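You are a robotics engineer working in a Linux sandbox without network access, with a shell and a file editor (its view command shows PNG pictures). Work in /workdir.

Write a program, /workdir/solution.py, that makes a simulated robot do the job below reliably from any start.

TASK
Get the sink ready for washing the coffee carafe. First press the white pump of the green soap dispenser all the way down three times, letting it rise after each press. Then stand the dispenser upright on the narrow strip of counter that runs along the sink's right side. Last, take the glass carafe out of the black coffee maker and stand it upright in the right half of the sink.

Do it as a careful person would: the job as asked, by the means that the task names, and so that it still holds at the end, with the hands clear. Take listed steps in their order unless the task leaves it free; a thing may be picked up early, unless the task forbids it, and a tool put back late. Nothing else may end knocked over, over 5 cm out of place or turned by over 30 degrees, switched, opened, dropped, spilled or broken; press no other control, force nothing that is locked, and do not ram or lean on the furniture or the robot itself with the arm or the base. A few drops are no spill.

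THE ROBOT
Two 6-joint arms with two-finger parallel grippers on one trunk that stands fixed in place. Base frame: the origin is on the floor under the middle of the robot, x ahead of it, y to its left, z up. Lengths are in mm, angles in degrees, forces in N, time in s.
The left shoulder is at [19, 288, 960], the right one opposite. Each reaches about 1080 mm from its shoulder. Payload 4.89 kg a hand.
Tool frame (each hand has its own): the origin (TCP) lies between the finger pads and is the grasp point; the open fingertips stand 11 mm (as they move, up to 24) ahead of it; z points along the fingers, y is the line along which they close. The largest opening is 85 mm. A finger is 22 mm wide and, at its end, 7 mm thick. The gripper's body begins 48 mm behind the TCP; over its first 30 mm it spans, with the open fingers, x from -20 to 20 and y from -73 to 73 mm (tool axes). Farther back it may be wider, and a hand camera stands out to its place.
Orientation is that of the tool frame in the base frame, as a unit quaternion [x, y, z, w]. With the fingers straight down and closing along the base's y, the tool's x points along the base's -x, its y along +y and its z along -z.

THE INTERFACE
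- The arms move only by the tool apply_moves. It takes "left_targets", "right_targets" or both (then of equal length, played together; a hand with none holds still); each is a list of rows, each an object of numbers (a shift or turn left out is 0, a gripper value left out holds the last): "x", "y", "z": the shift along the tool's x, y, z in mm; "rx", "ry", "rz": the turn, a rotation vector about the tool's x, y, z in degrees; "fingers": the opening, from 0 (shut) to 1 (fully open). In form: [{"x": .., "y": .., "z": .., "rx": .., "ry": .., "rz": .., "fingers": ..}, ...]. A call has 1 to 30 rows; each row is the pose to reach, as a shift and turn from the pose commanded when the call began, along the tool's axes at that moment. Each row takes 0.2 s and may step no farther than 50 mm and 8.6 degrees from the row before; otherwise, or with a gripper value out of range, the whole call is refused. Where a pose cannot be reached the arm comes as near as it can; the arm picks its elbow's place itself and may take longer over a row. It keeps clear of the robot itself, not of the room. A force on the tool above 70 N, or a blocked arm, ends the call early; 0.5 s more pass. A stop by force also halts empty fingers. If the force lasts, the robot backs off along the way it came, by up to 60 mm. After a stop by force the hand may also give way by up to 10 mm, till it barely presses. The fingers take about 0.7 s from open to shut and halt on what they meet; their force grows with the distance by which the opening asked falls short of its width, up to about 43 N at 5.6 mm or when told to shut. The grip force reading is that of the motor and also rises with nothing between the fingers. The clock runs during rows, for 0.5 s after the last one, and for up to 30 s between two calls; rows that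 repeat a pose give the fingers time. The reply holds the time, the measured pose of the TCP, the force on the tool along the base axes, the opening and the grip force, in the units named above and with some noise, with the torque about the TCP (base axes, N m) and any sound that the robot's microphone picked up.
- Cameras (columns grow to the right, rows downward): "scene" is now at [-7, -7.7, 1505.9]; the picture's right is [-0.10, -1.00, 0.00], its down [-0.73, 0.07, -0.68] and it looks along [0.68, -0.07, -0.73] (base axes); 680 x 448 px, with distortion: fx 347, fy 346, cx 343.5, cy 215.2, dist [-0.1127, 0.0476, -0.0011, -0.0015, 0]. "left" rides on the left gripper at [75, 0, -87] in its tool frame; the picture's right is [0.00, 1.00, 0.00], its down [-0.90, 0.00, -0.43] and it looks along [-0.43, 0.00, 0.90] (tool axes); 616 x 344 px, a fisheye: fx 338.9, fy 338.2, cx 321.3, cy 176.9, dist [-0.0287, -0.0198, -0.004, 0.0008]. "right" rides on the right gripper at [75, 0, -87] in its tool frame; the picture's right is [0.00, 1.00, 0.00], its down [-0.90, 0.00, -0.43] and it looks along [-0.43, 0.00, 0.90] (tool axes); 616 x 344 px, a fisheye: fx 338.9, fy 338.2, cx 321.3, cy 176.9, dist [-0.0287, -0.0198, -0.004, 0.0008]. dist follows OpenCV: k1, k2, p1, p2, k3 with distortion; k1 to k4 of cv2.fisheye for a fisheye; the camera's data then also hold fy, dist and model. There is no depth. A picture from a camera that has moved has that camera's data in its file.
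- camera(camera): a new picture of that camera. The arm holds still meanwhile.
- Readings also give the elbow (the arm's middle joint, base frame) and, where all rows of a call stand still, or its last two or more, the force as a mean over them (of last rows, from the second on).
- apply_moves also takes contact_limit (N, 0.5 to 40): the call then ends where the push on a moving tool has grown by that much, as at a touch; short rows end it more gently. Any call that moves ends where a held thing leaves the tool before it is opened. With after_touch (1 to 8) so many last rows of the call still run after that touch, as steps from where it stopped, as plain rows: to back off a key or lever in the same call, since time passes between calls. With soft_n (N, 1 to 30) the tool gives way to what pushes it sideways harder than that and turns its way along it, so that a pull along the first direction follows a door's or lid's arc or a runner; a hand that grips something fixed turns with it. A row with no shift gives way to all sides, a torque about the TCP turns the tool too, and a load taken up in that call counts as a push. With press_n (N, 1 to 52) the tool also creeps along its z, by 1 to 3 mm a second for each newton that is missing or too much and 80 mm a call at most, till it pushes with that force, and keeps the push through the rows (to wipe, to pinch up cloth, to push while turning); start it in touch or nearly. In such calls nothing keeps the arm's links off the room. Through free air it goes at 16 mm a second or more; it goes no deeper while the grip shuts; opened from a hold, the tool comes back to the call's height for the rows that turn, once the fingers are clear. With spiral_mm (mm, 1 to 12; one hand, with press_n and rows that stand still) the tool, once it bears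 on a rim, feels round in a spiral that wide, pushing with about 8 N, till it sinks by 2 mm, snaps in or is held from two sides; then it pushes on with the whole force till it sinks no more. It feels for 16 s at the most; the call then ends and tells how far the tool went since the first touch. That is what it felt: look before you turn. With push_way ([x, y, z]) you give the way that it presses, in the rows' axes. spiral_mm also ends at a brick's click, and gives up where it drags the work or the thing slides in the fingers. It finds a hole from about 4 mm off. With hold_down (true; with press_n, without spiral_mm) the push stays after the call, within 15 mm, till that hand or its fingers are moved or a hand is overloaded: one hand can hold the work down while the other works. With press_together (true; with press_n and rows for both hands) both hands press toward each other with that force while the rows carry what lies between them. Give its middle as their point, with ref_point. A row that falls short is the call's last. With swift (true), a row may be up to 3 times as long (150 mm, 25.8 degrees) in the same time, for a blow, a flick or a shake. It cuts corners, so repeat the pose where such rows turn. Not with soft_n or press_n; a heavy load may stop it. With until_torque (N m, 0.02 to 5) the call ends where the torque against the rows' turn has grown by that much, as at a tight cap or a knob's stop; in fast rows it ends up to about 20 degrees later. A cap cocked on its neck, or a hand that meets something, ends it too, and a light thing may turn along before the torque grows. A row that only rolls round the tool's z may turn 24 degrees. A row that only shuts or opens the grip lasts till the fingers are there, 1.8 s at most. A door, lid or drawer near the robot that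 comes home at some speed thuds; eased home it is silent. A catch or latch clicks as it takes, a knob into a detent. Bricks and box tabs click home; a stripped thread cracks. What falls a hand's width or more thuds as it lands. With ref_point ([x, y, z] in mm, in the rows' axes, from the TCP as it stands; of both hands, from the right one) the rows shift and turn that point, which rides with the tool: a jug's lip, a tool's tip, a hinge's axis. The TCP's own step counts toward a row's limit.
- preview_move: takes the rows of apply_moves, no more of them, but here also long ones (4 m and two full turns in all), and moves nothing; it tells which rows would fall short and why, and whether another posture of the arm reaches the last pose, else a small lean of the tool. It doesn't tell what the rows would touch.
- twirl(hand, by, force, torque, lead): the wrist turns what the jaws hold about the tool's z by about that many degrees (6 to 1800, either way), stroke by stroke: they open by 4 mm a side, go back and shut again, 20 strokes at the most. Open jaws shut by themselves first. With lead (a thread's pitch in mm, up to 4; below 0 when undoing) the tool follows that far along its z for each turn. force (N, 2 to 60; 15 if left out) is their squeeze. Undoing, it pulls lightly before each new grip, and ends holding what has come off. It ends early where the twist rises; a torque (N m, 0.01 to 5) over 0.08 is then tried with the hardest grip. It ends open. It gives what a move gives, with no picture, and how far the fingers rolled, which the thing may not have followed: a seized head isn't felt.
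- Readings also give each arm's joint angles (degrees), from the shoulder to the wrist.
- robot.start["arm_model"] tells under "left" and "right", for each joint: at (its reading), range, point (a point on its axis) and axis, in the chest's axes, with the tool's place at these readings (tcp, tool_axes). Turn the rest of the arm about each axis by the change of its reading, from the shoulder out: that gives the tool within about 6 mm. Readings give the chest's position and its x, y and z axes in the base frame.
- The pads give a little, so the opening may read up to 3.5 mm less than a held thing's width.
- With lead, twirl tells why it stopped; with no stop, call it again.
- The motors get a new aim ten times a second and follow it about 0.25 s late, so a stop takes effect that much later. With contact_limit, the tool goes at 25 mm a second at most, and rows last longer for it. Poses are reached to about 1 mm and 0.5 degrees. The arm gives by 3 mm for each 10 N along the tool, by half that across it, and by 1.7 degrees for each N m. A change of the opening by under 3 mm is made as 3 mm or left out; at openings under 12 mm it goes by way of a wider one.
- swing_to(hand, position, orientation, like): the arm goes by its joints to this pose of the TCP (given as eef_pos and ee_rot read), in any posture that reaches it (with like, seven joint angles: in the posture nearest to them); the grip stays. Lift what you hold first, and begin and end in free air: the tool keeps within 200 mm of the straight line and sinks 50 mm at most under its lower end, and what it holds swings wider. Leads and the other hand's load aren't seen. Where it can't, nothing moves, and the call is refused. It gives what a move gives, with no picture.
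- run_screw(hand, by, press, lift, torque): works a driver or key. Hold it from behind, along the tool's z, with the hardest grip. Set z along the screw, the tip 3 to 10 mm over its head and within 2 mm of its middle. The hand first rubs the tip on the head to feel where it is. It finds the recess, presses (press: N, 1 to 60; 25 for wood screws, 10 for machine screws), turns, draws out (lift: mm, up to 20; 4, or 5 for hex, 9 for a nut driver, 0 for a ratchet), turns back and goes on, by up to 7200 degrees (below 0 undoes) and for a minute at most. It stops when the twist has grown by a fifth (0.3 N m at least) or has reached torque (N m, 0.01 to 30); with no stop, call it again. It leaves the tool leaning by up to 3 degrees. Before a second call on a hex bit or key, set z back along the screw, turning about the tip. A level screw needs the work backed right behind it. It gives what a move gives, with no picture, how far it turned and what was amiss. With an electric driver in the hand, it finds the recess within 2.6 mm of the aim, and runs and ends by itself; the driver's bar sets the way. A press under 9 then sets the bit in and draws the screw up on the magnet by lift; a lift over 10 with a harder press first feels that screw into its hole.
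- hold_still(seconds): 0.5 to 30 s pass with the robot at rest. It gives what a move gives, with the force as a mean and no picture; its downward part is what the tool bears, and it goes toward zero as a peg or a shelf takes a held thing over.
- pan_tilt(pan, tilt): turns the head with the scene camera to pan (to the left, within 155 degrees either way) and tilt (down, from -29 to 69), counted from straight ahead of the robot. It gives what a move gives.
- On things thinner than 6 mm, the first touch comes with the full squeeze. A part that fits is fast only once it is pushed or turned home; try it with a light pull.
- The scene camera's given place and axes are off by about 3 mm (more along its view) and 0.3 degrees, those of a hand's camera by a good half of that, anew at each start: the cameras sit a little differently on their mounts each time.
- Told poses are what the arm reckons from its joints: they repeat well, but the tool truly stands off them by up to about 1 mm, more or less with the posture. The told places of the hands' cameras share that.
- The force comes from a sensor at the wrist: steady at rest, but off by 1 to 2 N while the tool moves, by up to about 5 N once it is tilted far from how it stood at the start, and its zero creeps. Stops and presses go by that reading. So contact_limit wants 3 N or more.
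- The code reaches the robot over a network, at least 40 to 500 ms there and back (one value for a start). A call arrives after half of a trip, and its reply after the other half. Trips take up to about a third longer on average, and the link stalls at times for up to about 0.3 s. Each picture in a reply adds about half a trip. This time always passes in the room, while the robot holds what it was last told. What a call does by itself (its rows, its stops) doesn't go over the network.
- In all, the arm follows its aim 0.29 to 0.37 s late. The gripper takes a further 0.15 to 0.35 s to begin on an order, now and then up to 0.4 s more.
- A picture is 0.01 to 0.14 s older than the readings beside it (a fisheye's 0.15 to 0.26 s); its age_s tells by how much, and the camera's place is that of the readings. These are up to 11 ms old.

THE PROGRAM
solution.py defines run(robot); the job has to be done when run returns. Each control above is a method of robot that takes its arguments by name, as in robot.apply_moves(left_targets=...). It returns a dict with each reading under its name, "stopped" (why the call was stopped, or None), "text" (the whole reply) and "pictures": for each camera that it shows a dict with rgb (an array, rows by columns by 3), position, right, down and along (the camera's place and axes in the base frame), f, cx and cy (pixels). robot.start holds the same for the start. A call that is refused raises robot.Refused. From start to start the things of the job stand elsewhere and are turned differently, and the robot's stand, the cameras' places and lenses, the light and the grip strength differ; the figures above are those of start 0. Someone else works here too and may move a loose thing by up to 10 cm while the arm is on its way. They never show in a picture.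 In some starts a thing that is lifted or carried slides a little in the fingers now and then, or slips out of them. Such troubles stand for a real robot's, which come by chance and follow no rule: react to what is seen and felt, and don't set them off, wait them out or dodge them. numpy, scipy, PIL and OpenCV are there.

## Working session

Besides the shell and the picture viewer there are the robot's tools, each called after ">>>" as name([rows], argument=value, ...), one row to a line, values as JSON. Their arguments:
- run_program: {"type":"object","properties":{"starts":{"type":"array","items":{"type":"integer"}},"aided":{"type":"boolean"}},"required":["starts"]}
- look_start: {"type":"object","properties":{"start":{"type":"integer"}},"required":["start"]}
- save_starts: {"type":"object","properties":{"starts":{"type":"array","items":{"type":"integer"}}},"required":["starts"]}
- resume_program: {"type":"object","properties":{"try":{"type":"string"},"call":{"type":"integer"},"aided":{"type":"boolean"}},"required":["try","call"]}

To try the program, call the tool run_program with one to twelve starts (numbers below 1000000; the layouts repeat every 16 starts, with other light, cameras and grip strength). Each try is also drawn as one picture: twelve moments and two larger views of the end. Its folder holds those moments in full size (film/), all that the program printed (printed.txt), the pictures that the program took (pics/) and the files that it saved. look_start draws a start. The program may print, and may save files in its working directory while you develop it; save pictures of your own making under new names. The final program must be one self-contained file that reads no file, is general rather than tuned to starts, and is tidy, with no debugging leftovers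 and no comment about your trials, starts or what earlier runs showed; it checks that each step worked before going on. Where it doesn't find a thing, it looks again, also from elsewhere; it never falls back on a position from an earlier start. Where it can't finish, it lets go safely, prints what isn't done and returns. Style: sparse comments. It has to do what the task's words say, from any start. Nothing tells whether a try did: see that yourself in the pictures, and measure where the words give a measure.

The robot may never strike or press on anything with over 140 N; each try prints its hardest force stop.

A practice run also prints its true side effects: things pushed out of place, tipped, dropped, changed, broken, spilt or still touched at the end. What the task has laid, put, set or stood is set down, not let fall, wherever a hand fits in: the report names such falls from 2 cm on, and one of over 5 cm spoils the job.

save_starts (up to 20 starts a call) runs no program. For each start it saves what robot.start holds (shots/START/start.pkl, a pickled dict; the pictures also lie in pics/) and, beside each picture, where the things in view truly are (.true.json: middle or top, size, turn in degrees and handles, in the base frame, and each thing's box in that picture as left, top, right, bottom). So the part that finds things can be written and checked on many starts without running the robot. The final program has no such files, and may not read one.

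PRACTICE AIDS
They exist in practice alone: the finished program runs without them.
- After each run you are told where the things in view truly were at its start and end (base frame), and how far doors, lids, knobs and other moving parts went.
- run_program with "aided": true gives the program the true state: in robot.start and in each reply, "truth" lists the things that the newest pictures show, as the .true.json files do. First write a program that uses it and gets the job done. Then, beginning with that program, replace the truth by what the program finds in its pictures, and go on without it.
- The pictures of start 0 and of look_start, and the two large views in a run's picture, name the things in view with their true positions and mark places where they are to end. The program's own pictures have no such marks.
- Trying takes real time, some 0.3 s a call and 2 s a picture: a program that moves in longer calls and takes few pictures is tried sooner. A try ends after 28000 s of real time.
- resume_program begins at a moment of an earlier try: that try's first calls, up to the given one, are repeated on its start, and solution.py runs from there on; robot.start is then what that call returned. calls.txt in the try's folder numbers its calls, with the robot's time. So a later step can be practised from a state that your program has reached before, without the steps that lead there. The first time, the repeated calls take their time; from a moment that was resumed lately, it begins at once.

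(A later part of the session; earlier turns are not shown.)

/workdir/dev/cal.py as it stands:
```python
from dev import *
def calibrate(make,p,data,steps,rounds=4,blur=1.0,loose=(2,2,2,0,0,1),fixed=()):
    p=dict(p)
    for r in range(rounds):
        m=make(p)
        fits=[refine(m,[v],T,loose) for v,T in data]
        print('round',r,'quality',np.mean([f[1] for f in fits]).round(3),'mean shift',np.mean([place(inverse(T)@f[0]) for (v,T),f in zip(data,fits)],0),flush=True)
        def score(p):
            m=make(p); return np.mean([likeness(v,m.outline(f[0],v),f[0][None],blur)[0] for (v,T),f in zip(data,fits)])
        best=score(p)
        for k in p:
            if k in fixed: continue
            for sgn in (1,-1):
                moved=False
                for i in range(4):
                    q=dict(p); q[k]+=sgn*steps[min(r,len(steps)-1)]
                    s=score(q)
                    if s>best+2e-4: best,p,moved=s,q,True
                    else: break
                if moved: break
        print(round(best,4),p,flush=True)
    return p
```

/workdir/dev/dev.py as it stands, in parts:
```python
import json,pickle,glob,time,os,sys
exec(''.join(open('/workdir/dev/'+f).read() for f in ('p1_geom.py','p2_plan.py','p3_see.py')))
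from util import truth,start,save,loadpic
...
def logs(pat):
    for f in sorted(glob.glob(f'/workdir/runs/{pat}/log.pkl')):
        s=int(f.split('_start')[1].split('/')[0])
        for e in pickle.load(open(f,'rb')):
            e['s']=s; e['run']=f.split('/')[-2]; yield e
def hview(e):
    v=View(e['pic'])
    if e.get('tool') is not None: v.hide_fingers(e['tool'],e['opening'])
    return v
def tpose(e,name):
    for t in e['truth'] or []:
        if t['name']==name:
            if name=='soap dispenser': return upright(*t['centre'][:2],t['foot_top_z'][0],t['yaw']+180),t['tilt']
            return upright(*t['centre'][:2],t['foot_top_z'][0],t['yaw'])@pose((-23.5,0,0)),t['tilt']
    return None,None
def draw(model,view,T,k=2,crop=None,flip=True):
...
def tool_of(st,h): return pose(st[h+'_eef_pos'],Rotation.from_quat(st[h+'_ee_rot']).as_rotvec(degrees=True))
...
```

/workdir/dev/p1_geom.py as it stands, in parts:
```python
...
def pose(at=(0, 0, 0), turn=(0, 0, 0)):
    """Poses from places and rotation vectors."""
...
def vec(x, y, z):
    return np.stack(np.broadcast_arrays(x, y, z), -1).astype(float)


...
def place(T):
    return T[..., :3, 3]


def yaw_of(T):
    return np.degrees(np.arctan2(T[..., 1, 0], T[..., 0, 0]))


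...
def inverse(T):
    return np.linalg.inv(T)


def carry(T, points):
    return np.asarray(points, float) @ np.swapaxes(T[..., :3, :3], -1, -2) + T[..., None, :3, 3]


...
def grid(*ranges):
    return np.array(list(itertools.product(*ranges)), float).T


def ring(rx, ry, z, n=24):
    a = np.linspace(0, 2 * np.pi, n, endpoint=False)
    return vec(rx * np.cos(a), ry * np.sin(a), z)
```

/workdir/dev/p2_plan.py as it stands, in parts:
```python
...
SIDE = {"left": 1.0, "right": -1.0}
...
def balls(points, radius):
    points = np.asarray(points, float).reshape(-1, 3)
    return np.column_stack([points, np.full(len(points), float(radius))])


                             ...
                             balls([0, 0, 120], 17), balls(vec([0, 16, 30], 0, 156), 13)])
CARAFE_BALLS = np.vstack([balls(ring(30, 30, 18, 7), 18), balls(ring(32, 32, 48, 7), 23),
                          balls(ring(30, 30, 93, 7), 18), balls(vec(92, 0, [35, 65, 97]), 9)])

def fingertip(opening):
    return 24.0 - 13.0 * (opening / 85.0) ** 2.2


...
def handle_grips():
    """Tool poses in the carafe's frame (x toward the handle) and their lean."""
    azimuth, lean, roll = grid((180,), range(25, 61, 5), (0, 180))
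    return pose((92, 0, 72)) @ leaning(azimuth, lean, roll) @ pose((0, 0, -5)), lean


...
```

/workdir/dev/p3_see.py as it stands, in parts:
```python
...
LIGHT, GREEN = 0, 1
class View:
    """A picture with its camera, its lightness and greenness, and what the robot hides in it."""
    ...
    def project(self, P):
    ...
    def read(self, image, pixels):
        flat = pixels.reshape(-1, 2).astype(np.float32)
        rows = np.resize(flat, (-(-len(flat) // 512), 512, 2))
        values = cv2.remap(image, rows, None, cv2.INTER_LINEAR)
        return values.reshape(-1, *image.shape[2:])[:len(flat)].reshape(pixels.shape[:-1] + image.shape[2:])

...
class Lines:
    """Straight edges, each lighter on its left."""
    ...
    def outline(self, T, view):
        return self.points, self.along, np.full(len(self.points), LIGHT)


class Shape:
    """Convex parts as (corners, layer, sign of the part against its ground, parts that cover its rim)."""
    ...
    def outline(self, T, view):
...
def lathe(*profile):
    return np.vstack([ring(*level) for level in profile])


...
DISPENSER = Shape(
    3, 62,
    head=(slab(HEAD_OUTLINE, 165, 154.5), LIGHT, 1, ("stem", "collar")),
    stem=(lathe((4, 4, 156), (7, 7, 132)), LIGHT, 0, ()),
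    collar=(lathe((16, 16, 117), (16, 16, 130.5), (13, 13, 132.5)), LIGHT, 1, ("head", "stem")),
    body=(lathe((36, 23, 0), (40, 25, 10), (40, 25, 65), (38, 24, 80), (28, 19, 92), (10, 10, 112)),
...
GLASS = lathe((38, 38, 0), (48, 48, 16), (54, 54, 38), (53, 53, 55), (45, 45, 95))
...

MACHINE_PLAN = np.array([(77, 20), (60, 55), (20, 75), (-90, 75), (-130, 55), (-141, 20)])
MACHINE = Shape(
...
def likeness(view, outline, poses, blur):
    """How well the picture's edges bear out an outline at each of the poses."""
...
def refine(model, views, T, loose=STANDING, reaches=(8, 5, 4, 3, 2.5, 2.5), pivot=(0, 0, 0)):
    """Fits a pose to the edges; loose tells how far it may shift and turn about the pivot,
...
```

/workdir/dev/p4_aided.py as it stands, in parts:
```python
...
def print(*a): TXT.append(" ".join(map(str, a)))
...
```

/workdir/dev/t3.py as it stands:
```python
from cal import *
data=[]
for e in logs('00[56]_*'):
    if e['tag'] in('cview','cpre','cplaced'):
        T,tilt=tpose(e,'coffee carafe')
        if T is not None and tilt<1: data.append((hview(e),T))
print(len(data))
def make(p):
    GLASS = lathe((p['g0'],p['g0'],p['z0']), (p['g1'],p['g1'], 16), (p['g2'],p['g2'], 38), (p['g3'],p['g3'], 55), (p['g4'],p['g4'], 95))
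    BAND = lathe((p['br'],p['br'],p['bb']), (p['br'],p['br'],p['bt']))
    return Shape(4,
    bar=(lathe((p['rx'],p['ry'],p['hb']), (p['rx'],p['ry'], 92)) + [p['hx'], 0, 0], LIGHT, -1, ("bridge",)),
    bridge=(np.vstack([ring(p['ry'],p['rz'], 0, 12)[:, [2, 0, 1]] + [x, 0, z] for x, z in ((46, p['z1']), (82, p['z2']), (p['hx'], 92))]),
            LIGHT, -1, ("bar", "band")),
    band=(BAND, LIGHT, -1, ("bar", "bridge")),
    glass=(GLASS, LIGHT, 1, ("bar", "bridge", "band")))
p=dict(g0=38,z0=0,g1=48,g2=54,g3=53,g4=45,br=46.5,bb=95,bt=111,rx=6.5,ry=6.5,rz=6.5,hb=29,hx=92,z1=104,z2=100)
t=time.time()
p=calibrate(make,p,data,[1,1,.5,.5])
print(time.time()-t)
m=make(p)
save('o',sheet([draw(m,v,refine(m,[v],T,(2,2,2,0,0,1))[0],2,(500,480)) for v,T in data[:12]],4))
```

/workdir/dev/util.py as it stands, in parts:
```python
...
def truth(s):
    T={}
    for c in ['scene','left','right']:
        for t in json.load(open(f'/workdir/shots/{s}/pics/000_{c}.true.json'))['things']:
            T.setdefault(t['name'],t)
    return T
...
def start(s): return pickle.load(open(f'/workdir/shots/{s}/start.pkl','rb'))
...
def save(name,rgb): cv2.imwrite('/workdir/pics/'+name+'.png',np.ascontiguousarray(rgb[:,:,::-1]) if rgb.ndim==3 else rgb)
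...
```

View /workdir/pics/o.png

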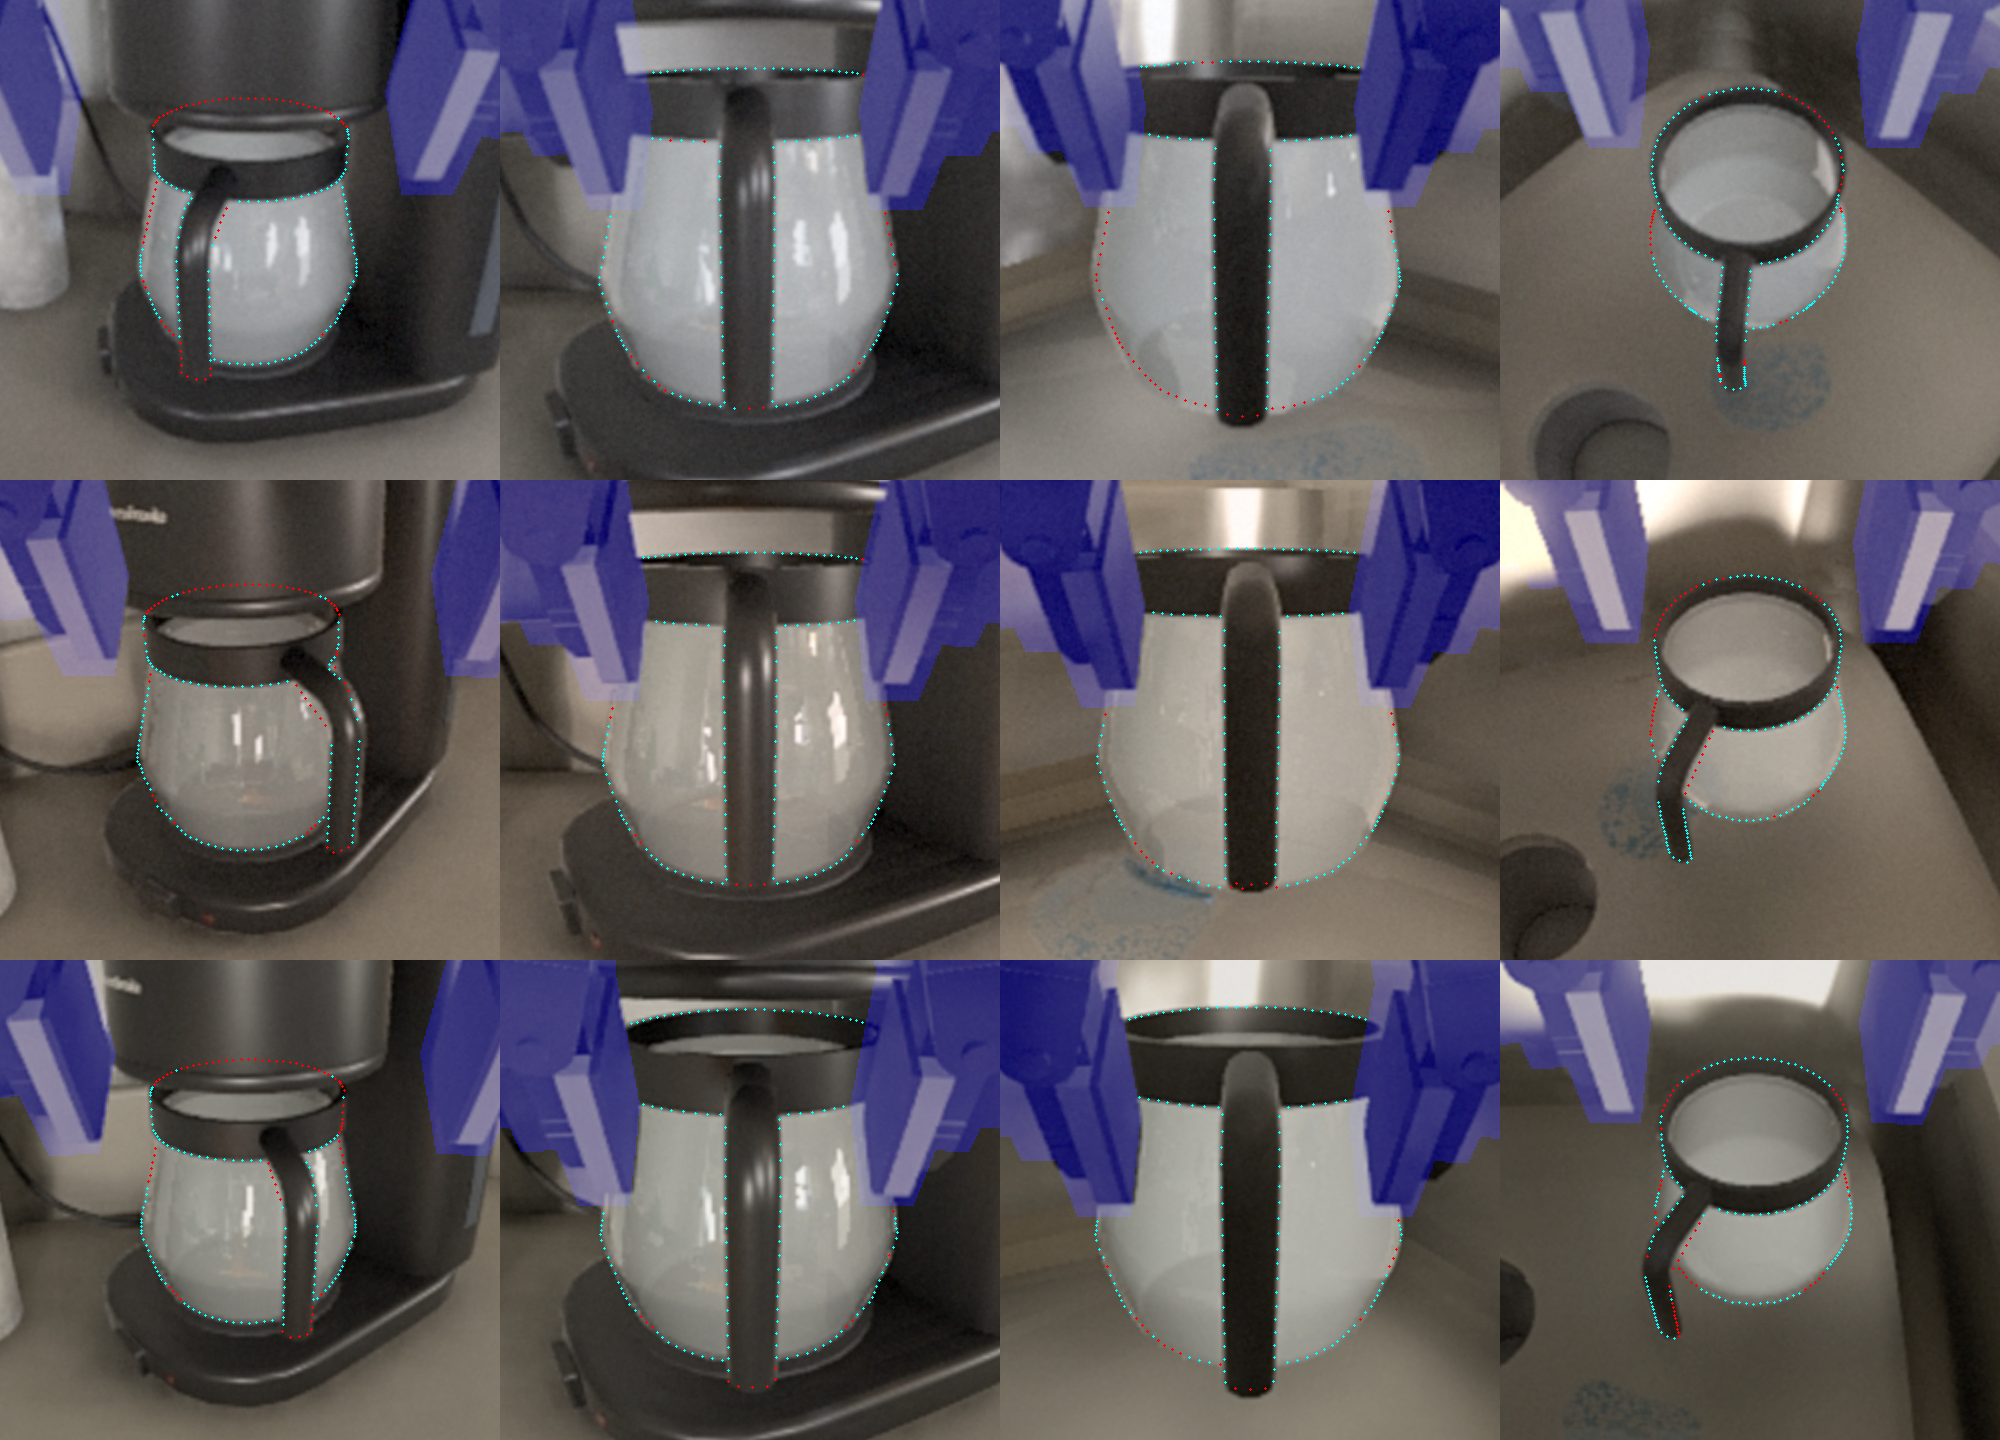

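```bash
cd /workdir/dev; python - <<'EOF'
from util import *
T=truth(0)
for k in T: print(k,{a:b for a,b in T[k].items() if a not in('name','box')})
EOF
sed -i 's/pose((-23.5,0,0))/pose((-20.5,0,0))/' dev.py
python - <<'EOF'
s=open('/workdir/dev/t3.py').read()
s=s.replace("p=dict(g0=38,z0=0,g1=48,g2=54,g3=53,g4=45,br=46.5,bb=95,bt=111,rx=6.5,ry=6.5,rz=6.5,hb=29,hx=92,z1=104,z2=100)","p=dict(g0=43,z0=0,g1=52,gz=27,g2=57,g3=55,g5=49,g4=44,br=47.5,bb=94,bt=111,rx=4,ry=6.5,rz=4.5,hb=30,hx=91,z1=106,z2=103,x2=80,z3=92)")
s=s.replace("(p['g2'],p['g2'], 38),","(p['g2'],p['g2'], p['gz']),(p['g2'],p['g2'], 42),").replace("(82, p['z2']), (p['hx'], 92)","(p['x2'], p['z2']), (p['hx'], p['z3'])").replace("(p['rx'],p['ry'], 92))","(p['rx'],p['ry'], p['z3']))")
s=s.replace("calibrate(make,p,data,[1,1,.5,.5])","calibrate(make,p,data,[1,1,.5,.5],loose=(1,1.5,.7,0,0,.5))")
open('/workdir/dev/t3.py','w').write(s)
EOF
python t3.py
```

```text
soap dispenser pump {'centre': [939.0, 86.0, 918.0], 'handles': [[941.0, 96.0, 925.0]], 'moves': 'slides', 'axis': [0.0, 0.0, -1.0], 'now': -0.0, 'shut_open': [0.0, 13.0]}
soap dispenser {'centre': [941.0, 96.0, 828.0], 'size': [78.0, 50.0, 137.0], 'yaw': 78.0, 'tilt': 0, 'foot_top_z': [760.0, 897.0]}
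sink counter {'top': [704.0, -46.0, 910.0], 'size': [110.0, 320.0], 'yaw': -135.0}
coffee carafe {'centre': [645.0, -383.0, 997.0], 'size': [155.0, 108.0, 111.0], 'yaw': 138.0, 'tilt': 0, 'foot_top_z': [942.0, 1053.0], 'handles': [[594.0, -337.0, 1004.0]]}
kitchen sink {'top': [904.0, 70.0, 760.0], 'size': [180.0, 300.0], 'yaw': -135.0}
coffee maker lid {'centre': [651.0, -430.0, 1161.0], 'handles': [[683.0, -323.0, 1159.0]], 'moves': 'turns', 'axis': [0.96, -0.29, 0.0], 'pivot': [620.0, -530.0, 1160.0], 'now': -0.0, 'shut_open': [0.0, 58.0]}
drip coffee maker {'centre': [651.0, -429.0, 1032.0], 'size': [150.0, 218.0, 243.0], 'yaw': 163.0, 'tilt': 0, 'foot_top_z': [910.0, 1153.0]}
coffee maker switch {'centre': [684.0, -321.0, 927.0], 'handles': [[685.0, -318.0, 927.0]], 'moves': 'turns', 'axis': [0.96, -0.29, 0.0], 'pivot': [682.0, -326.0, 928.0], 'now': -0.0, 'shut_open': [0.0, 14.0]}
paper towel roll {'centre': [799.0, -297.0, 1057.0], 'size': [62.0, 62.0, 295.0], 'yaw': -135.0, 'tilt': 0, 'foot_top_z': [910.0, 1205.0]}
32
round 0 quality 0.749 mean shift [ 0.3 -0.2 -0.2]
0.7892 {'g0': 44, 'z0': -4, 'g1': 52, 'gz': 30, 'g2': 57, 'g3': 54, 'g5': 49, 'g4': 44, 'br': 47.5, 'bb': 93, 'bt': 111, 'rx': 1, 'ry': 6.5, 'rz': 3.5, 'hb': 30, 'hx': 91, 'z1': 106, 'z2': 103, 'x2': 80, 'z3': 92}
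round 1 quality 0.766 mean shift [-0.  -0.1  0.2]
0.7874 {'g0': 45, 'z0': -6, 'g1': 52, 'gz': 30, 'g2': 57, 'g3': 53, 'g5': 49, 'g4': 44, 'br': 47.5, 'bb': 93, 'bt': 111, 'rx': 1, 'ry': 6.5, 'rz': 2.5, 'hb': 30, 'hx': 90, 'z1': 107, 'z2': 103, 'x2': 80, 'z3': 93}
round 2 quality 0.782 mean shift [-0.1 -0.1  0.3]
0.7853 {'g0': 45.5, 'z0': -6, 'g1': 52, 'gz': 30, 'g2': 57, 'g3': 53, 'g5': 49, 'g4': 44, 'br': 47.5, 'bb': 93, 'bt': 111, 'rx': 1, 'ry': 6.0, 'rz': 2.5, 'hb': 29.5, 'hx': 90, 'z1': 107, 'z2': 103, 'x2': 80, 'z3': 93}
round 3 quality 0.778 mean shift [ 0.  -0.1  0.3]
0.785 {'g0': 45.5, 'z0': -6, 'g1': 52, 'gz': 30, 'g2': 57, 'g3': 53, 'g5': 49, 'g4': 44, 'br': 47.5, 'bb': 93, 'bt': 111, 'rx': 1, 'ry': 6.0, 'rz': 2.5, 'hb': 29.5, 'hx': 90, 'z1': 107, 'z2': 103, 'x2': 80, 'z3': 93}
11.8942289352417
```

View /workdir/pics/o.png

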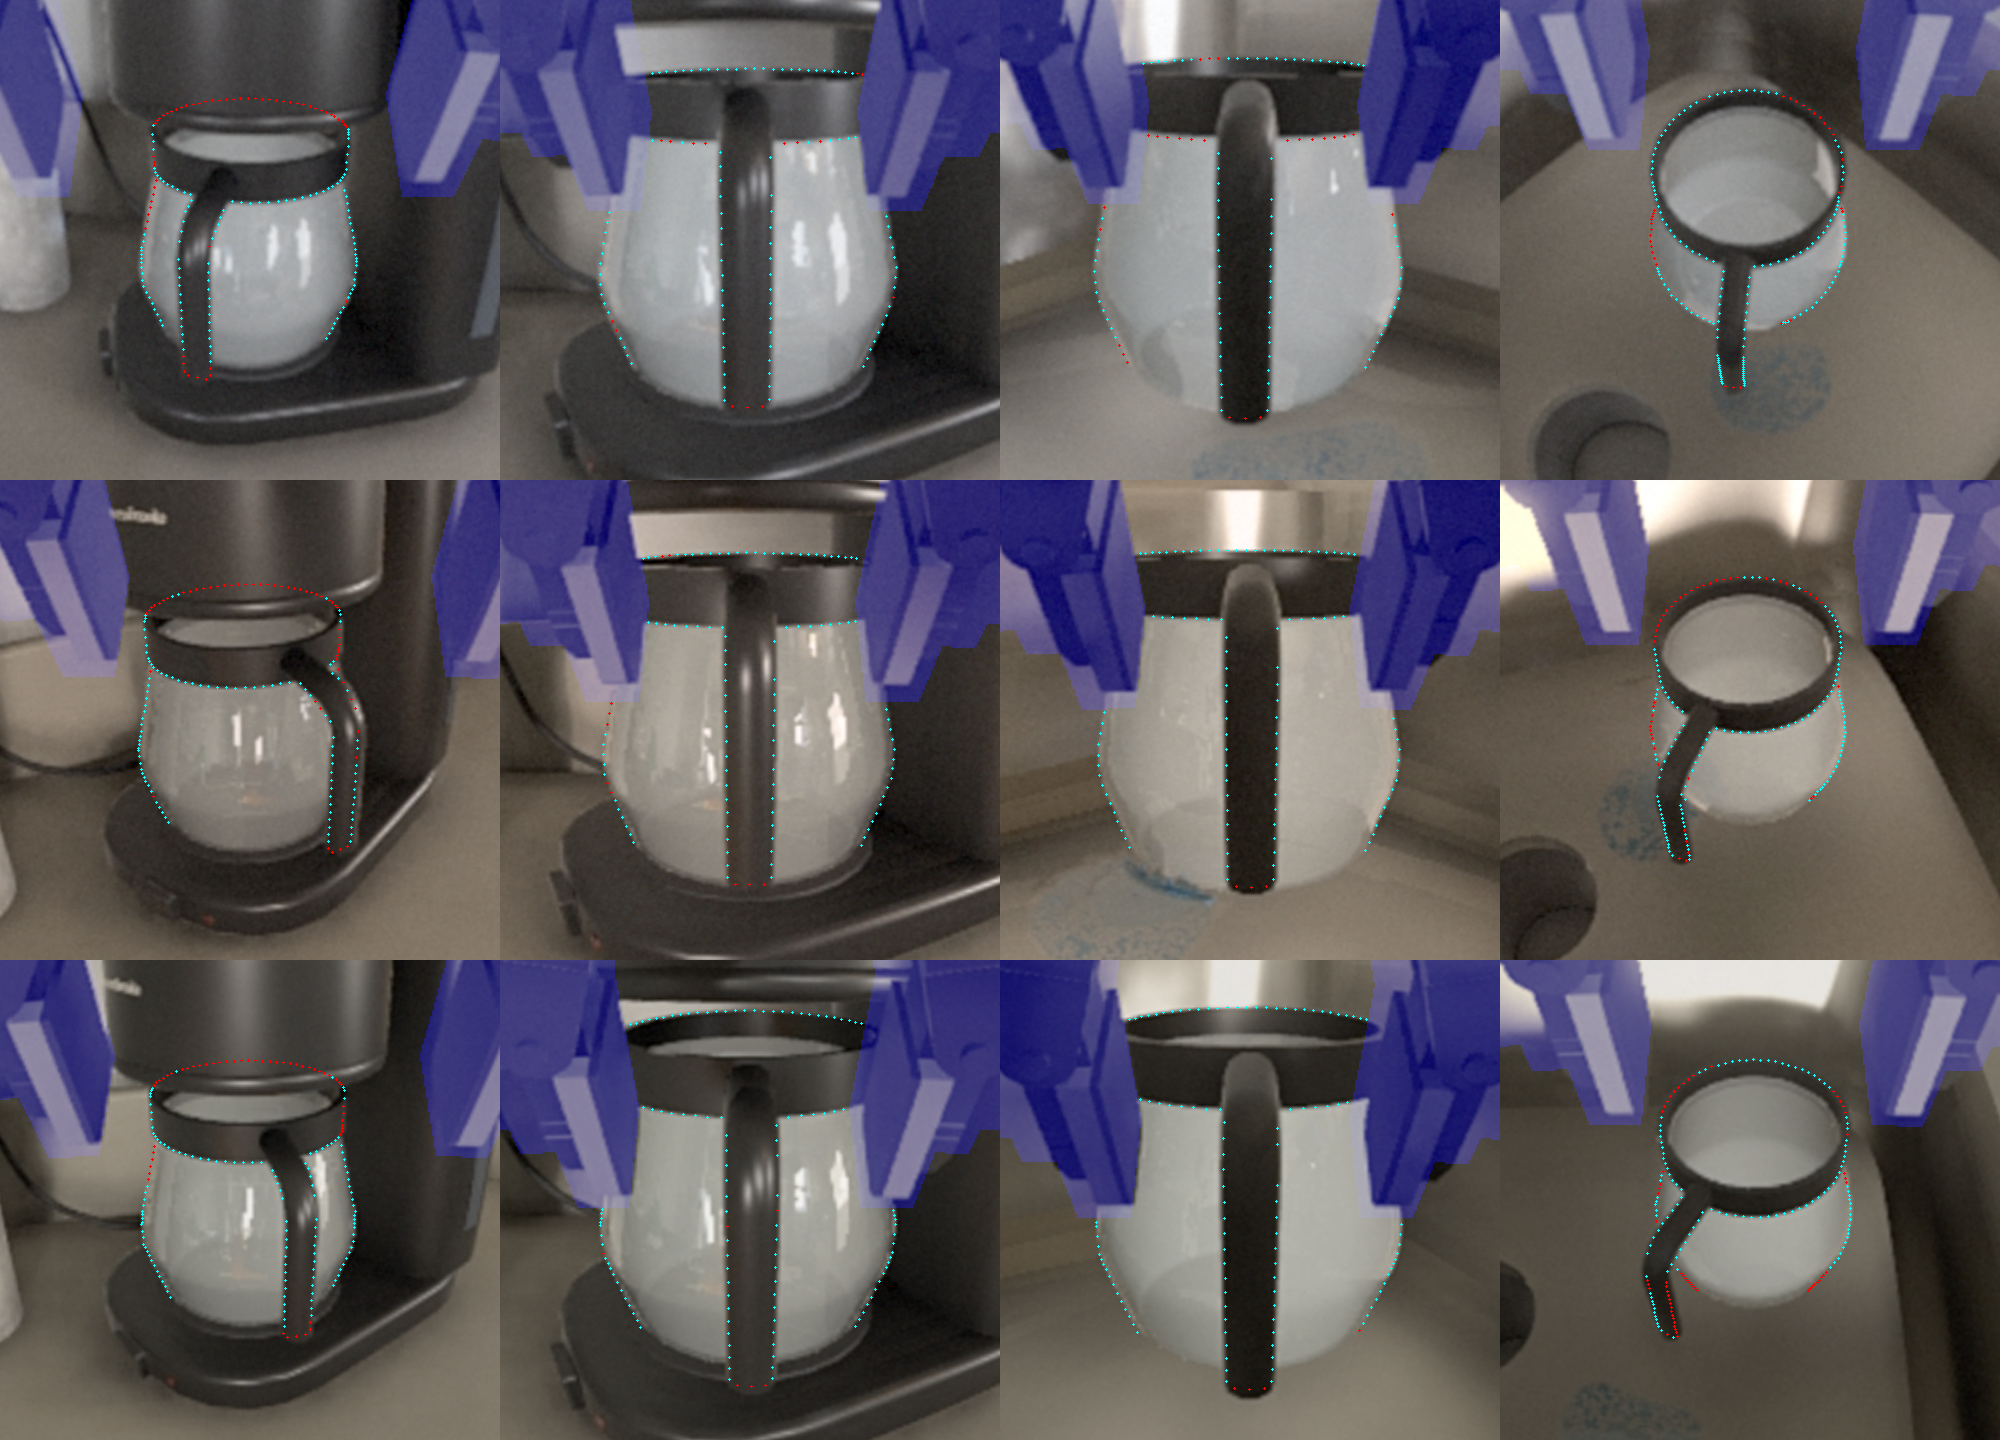

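```bash
cd /workdir/dev; python - <<'EOF'
s=open('p3_see.py').read()
a=s.index('GLASS = '); b=s.index('MACHINE_PLAN =')
s=s[:a]+'''GLASS = lathe((44, 44, 0), (52, 52, 14), (56.5, 56.5, 28), (57.5, 57.5, 38), (53.5, 53.5, 56), (44, 44, 94))
BAND = lathe((47.5, 47.5, 93.5), (47.5, 47.5, 111))
CARAFE = Shape(
    4,
    bar=(lathe((3, 6.5, 30), (3, 6.5, 92)) + [90, 0, 0], LIGHT, -1, ("bridge",)),
    bridge=(np.vstack([ring(6.5, 4, 0, 12)[:, [2, 0, 1]] + [x, 0, z] for x, z in ((46, 106), (80, 103), (90, 92))]),
            LIGHT, -1, ("bar", "band")),
    band=(BAND, LIGHT, -1, ("bar", "bridge")),
    glass=(GLASS, LIGHT, 1, ("bar", "bridge", "band")))

'''+s[b:]
open('p3_see.py','w').write(s)
s=open('p2_plan.py').read()
s=s.replace("pose((92, 0, 72))","pose((89, 0, 72))").replace("vec(92, 0, [35, 65, 97])","vec(89, 0, [35, 65, 97])").replace("balls(ring(32, 32, 48, 7), 23)","balls(ring(34, 34, 42, 8), 24)").replace("balls(ring(30, 30, 18, 7), 18)","balls(ring(33, 33, 18, 8), 18)")
open('p2_plan.py','w').write(s)
EOF
cat > t4.py <<'EOF'
from dev import *
import collections
R=collections.defaultdict(list)
rng=np.random.default_rng(0)
for e in logs('00[56]_*'):
    for name,m,tags in (('coffee carafe',CARAFE,('cview','cpre','caround','cplaced')),('soap dispenser',DISPENSER,('survey','prepress','hover','postpress','pregrasp','around','placed'))):
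        if e['tag'] in tags:
            T,tilt=tpose(e,name)
            if T is None or tilt>1: continue
            v=hview(e)
            F,q=refine(m,[v],T)
            D=inverse(T)@F
            tl=inverse(e['tool'])
            R[e['tag']].append([*place(D),yaw_of(D),q*100])
for k in R:
    a=np.array(R[k]); print(k,len(a),'mean',a.mean(0),'sd',a.std(0),'maxabs',np.abs(a).max(0),'minq',a[:,4].min().round())
EOF
python t4.py
```

```text
survey 8 mean [ 1.5  0.4  0.   0.2 89.1] sd [2.9 2.1 0.  1.  5.5] maxabs [ 7.9  4.   0.   2.1 95. ] minq 76.0
prepress 8 mean [ 1.1  0.3  0.  -0.5 82.6] sd [1.7 1.6 0.  1.3 8.5] maxabs [ 4.1  2.4  0.   3.  93.2] minq 66.0
hover 24 mean [ 1.2  0.3  0.  -0.8 70.6] sd [1.7 1.7 0.  2.3 7.4] maxabs [ 4.7  2.6  0.   6.4 84.6] minq 56.0
postpress 8 mean [ 1.1  0.5  0.  -0.2 82.4] sd [1.9 1.6 0.  1.2 9.1] maxabs [ 4.   2.5  0.   2.1 92. ] minq 63.0
pregrasp 8 mean [ 1.7 -0.2  0.   0.2 74.6] sd [ 1.8  1.8  0.   1.  15.6] maxabs [ 4.4  2.6  0.   2.3 92.7] minq 51.0
around 8 mean [ 2.4  0.6  0.   0.5 58.1] sd [ 2.   1.9  0.   2.3 16.1] maxabs [ 5.9  3.4  0.   5.7 78.7] minq 31.0
placed 8 mean [ 1.3 -0.1  0.  -0.5 73.9] sd [ 1.7  2.1  0.   0.9 11.9] maxabs [ 4.2  2.8  0.   1.5 90.9] minq 56.0
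cview 8 mean [ 0.9  0.2  0.  -0.5 68.2] sd [2.7 1.9 0.  0.4 4.7] maxabs [ 7.   3.4  0.   1.1 76.4] minq 59.0
cpre 8 mean [ 0.6 -0.2  0.  -0.2 83. ] sd [ 2.6  1.8  0.   0.2 13.1] maxabs [ 5.5  2.9  0.   0.4 94.2] minq 50.0
caround 8 mean [ 0.5 -0.2  0.  -0.1 79.3] sd [ 2.6  1.8  0.   0.2 10.7] maxabs [ 5.8  3.   0.   0.4 91.4] minq 53.0
cplaced 16 mean [ 0.2 -0.2  0.  -0.  78.3] sd [ 2.7  1.9  0.   0.6 11.7] maxabs [ 5.3  3.5  0.   1.3 94.1] minq 49.0
```

```bash
cd /workdir/dev; cat > t5.py <<'EOF'
from dev import *
ims=[]
for s in (0,1,2,5,9,13):
    st=start(s); p=st['pictures']['left']
    im=(255*(p['rgb']/255.)**0.6).astype(np.uint8)
    im=cv2.resize(im[170:,100:540],None,fx=2,fy=2,interpolation=cv2.INTER_CUBIC)
    v=View(p); T=tool_of(st,'left'); o=st['left_opening']; tip=fingertip(o)
    for sd in (1,-1):
        P=carry(T,grid((11,),(o/2,o/2+7),(tip-38,tip)).T*[1,sd,1])
        for uv in v.project(P): cv2.circle(im,tuple(((uv-[100,170]+.5)*2-.5).round().astype(int).tolist()),2,(255,0,0),-1)
    ims.append(im)
save('o',sheet(ims,2))
EOF
python t5.py
```

```text
(no output)
```

View /workdir/pics/o.png

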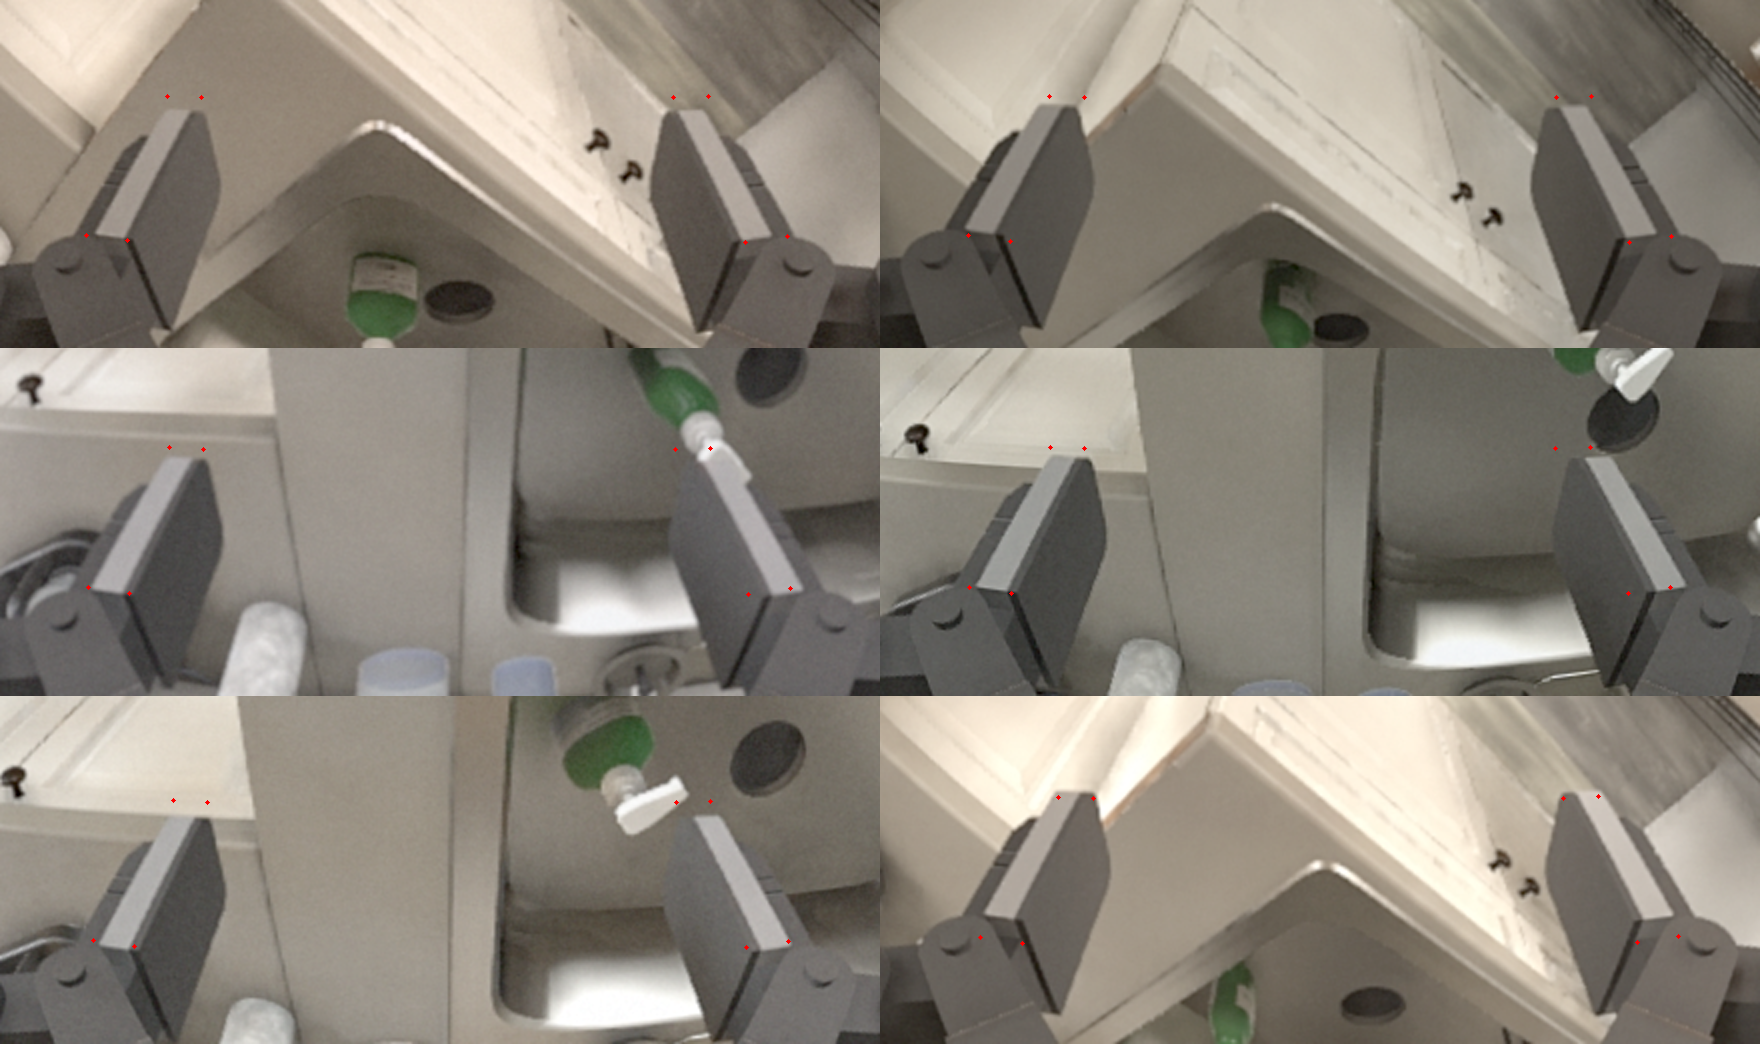

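```bash
cd /workdir/dev; cat > t6.py <<'EOF'
from cal import *
data=[]
for s in range(16):
    st=start(s)
    for h in SIDE: data.append((View(st['pictures'][h]),tool_of(st,h)))
def make(p):
    x,yi,yo,zb=p['x'],p['yi'],p['yo'],p['zb']
    one=[((x,yi,8),(x,yi,zb+1)),((x,yi+.5,zb),(x,yo-.5,zb)),((x,yo,zb+1),(x,yo,-5))]
    one=np.array(one,float)
    if p['f']: one=one[:,::-1]
    return Lines(np.vstack([one,one[:,::-1]*[1,-1,1]]),1.0)
for f in (0,1):
    p=dict(x=11,yi=43.5,yo=49,zb=-27,f=f); m=make(p)
    fits=[refine(m,[v],T,(3,3,3,0,0,0),reaches=(12,12,8,5,3,2.5,2.5)) for v,T in data]
    print(f,np.mean([q for _,q in fits]))
    if np.mean([q for _,q in fits])>.5: good=f
p=dict(x=11,yi=43.5,yo=49,zb=-27,f=good)
for it in range(4):
    m=make(p)
    fits=[refine(m,[v],T,(3,3,3,0,0,0),reaches=(12,12,8,5,3,2.5,2.5)) for v,T in data]
    d=np.array([place(inverse(T)@F) for (v,T),(F,q) in zip(data,fits)])
    print(p,'mean',d.mean(0).round(2).tolist(),'sd',d.std(0).round(2).tolist(),'q',np.round([q for _,q in fits],2).min(),np.mean([q for _,q in fits]))
    def score(p):
        m=make(p); return np.mean([likeness(v,m.outline(f[0],v),f[0][None],1.0)[0] for (v,T),f in zip(data,fits)])
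    for k in ('yi','yo','zb'):
        c=[dict(p,**{k:p[k]+x}) for x in np.arange(-1,1.01,.1)]; p=c[np.argmax([score(q) for q in c])]
print(np.column_stack([d,[q*100 for _,q in fits]]))
save('o',sheet([draw(m,v,F,2,(880,340),False) for (v,T),(F,q) in list(zip(data,fits))[:8]],2))
EOF
python t6.py
```

```text
0 0.982822986302218
1 0.43439777687833325
{'x': 11, 'yi': 43.5, 'yo': 49, 'zb': -27, 'f': 0} mean [1.02, 0.27, -0.21] sd [1.52, 1.24, 1.91] q 0.97 0.982822986302218
{'x': 11, 'yi': np.float64(43.6), 'yo': np.float64(48.7), 'zb': np.float64(-27.0), 'f': 0} mean [1.09, 0.27, -0.27] sd [1.52, 1.23, 1.9] q 0.97 0.9837119365454278
{'x': 11, 'yi': np.float64(43.6), 'yo': np.float64(48.7), 'zb': np.float64(-27.0), 'f': 0} mean [1.09, 0.27, -0.27] sd [1.52, 1.23, 1.9] q 0.97 0.9837119365454278
{'x': 11, 'yi': np.float64(43.6), 'yo': np.float64(48.7), 'zb': np.float64(-27.0), 'f': 0} mean [1.09, 0.27, -0.27] sd [1.52, 1.23, 1.9] q 0.97 0.9837119365454278
[[-1.3 -0.6  1.6 98.6]
 [ 2.5 -0.9  2.2 97.7]
 [ 0.7 -1.7  0.2 98.9]
 [ 1.7  0.8  0.7 99.5]
 [ 2.2  1.3 -2.8 99.7]
 [ 1.1  0.3  0.2 98.5]
 [ 0.4  2.5  1.1 97.4]
 [ 4.2  0.7  0.3 98.3]
 [ 2.3  0.7 -2.9 99.1]
 [ 2.2 -1.8 -3.2 97.8]
 [ 2.5  1.8 -2.4 97.7]
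 [ 2.1 -0.9  1.1 99.1]
 [-1.2  0.2 -1.4 97.6]
 [ 0.9  1.6  3.2 98.6]
 [ 0.3  1.7 -0.8 97.5]
 [ 0.1  0.8 -2.8 98.6]
 [-0.4  0.7  2.8 97.5]
 [ 1.7  3.3 -0.1 97.7]
 [ 0.6  0.6 -1.6 97.6]
 [ 2.9 -0.2 -2.7 98.4]
 [ 0.8 -0.8 -0.9 98.1]
 [ 1.5  1.1  0.3 99.2]
 [-2.5 -0.8  1.9 99.2]
 [ 3.7 -2.  -3.3 97.5]
 [ 1.4  0.2 -0.4 98.3]
 [-0.   0.6 -0.7 98.8]
 [ 2.9 -0.2  1.5 99.3]
 [-0.6 -1.2 -0.9 98.1]
 [ 0.9  1.   3.8 97.9]
 [ 2.5 -0.5  0.1 98.9]
 [-0.1  1.2 -1.4 98.7]
 [-0.9 -0.8 -1.4 98.1]]
```

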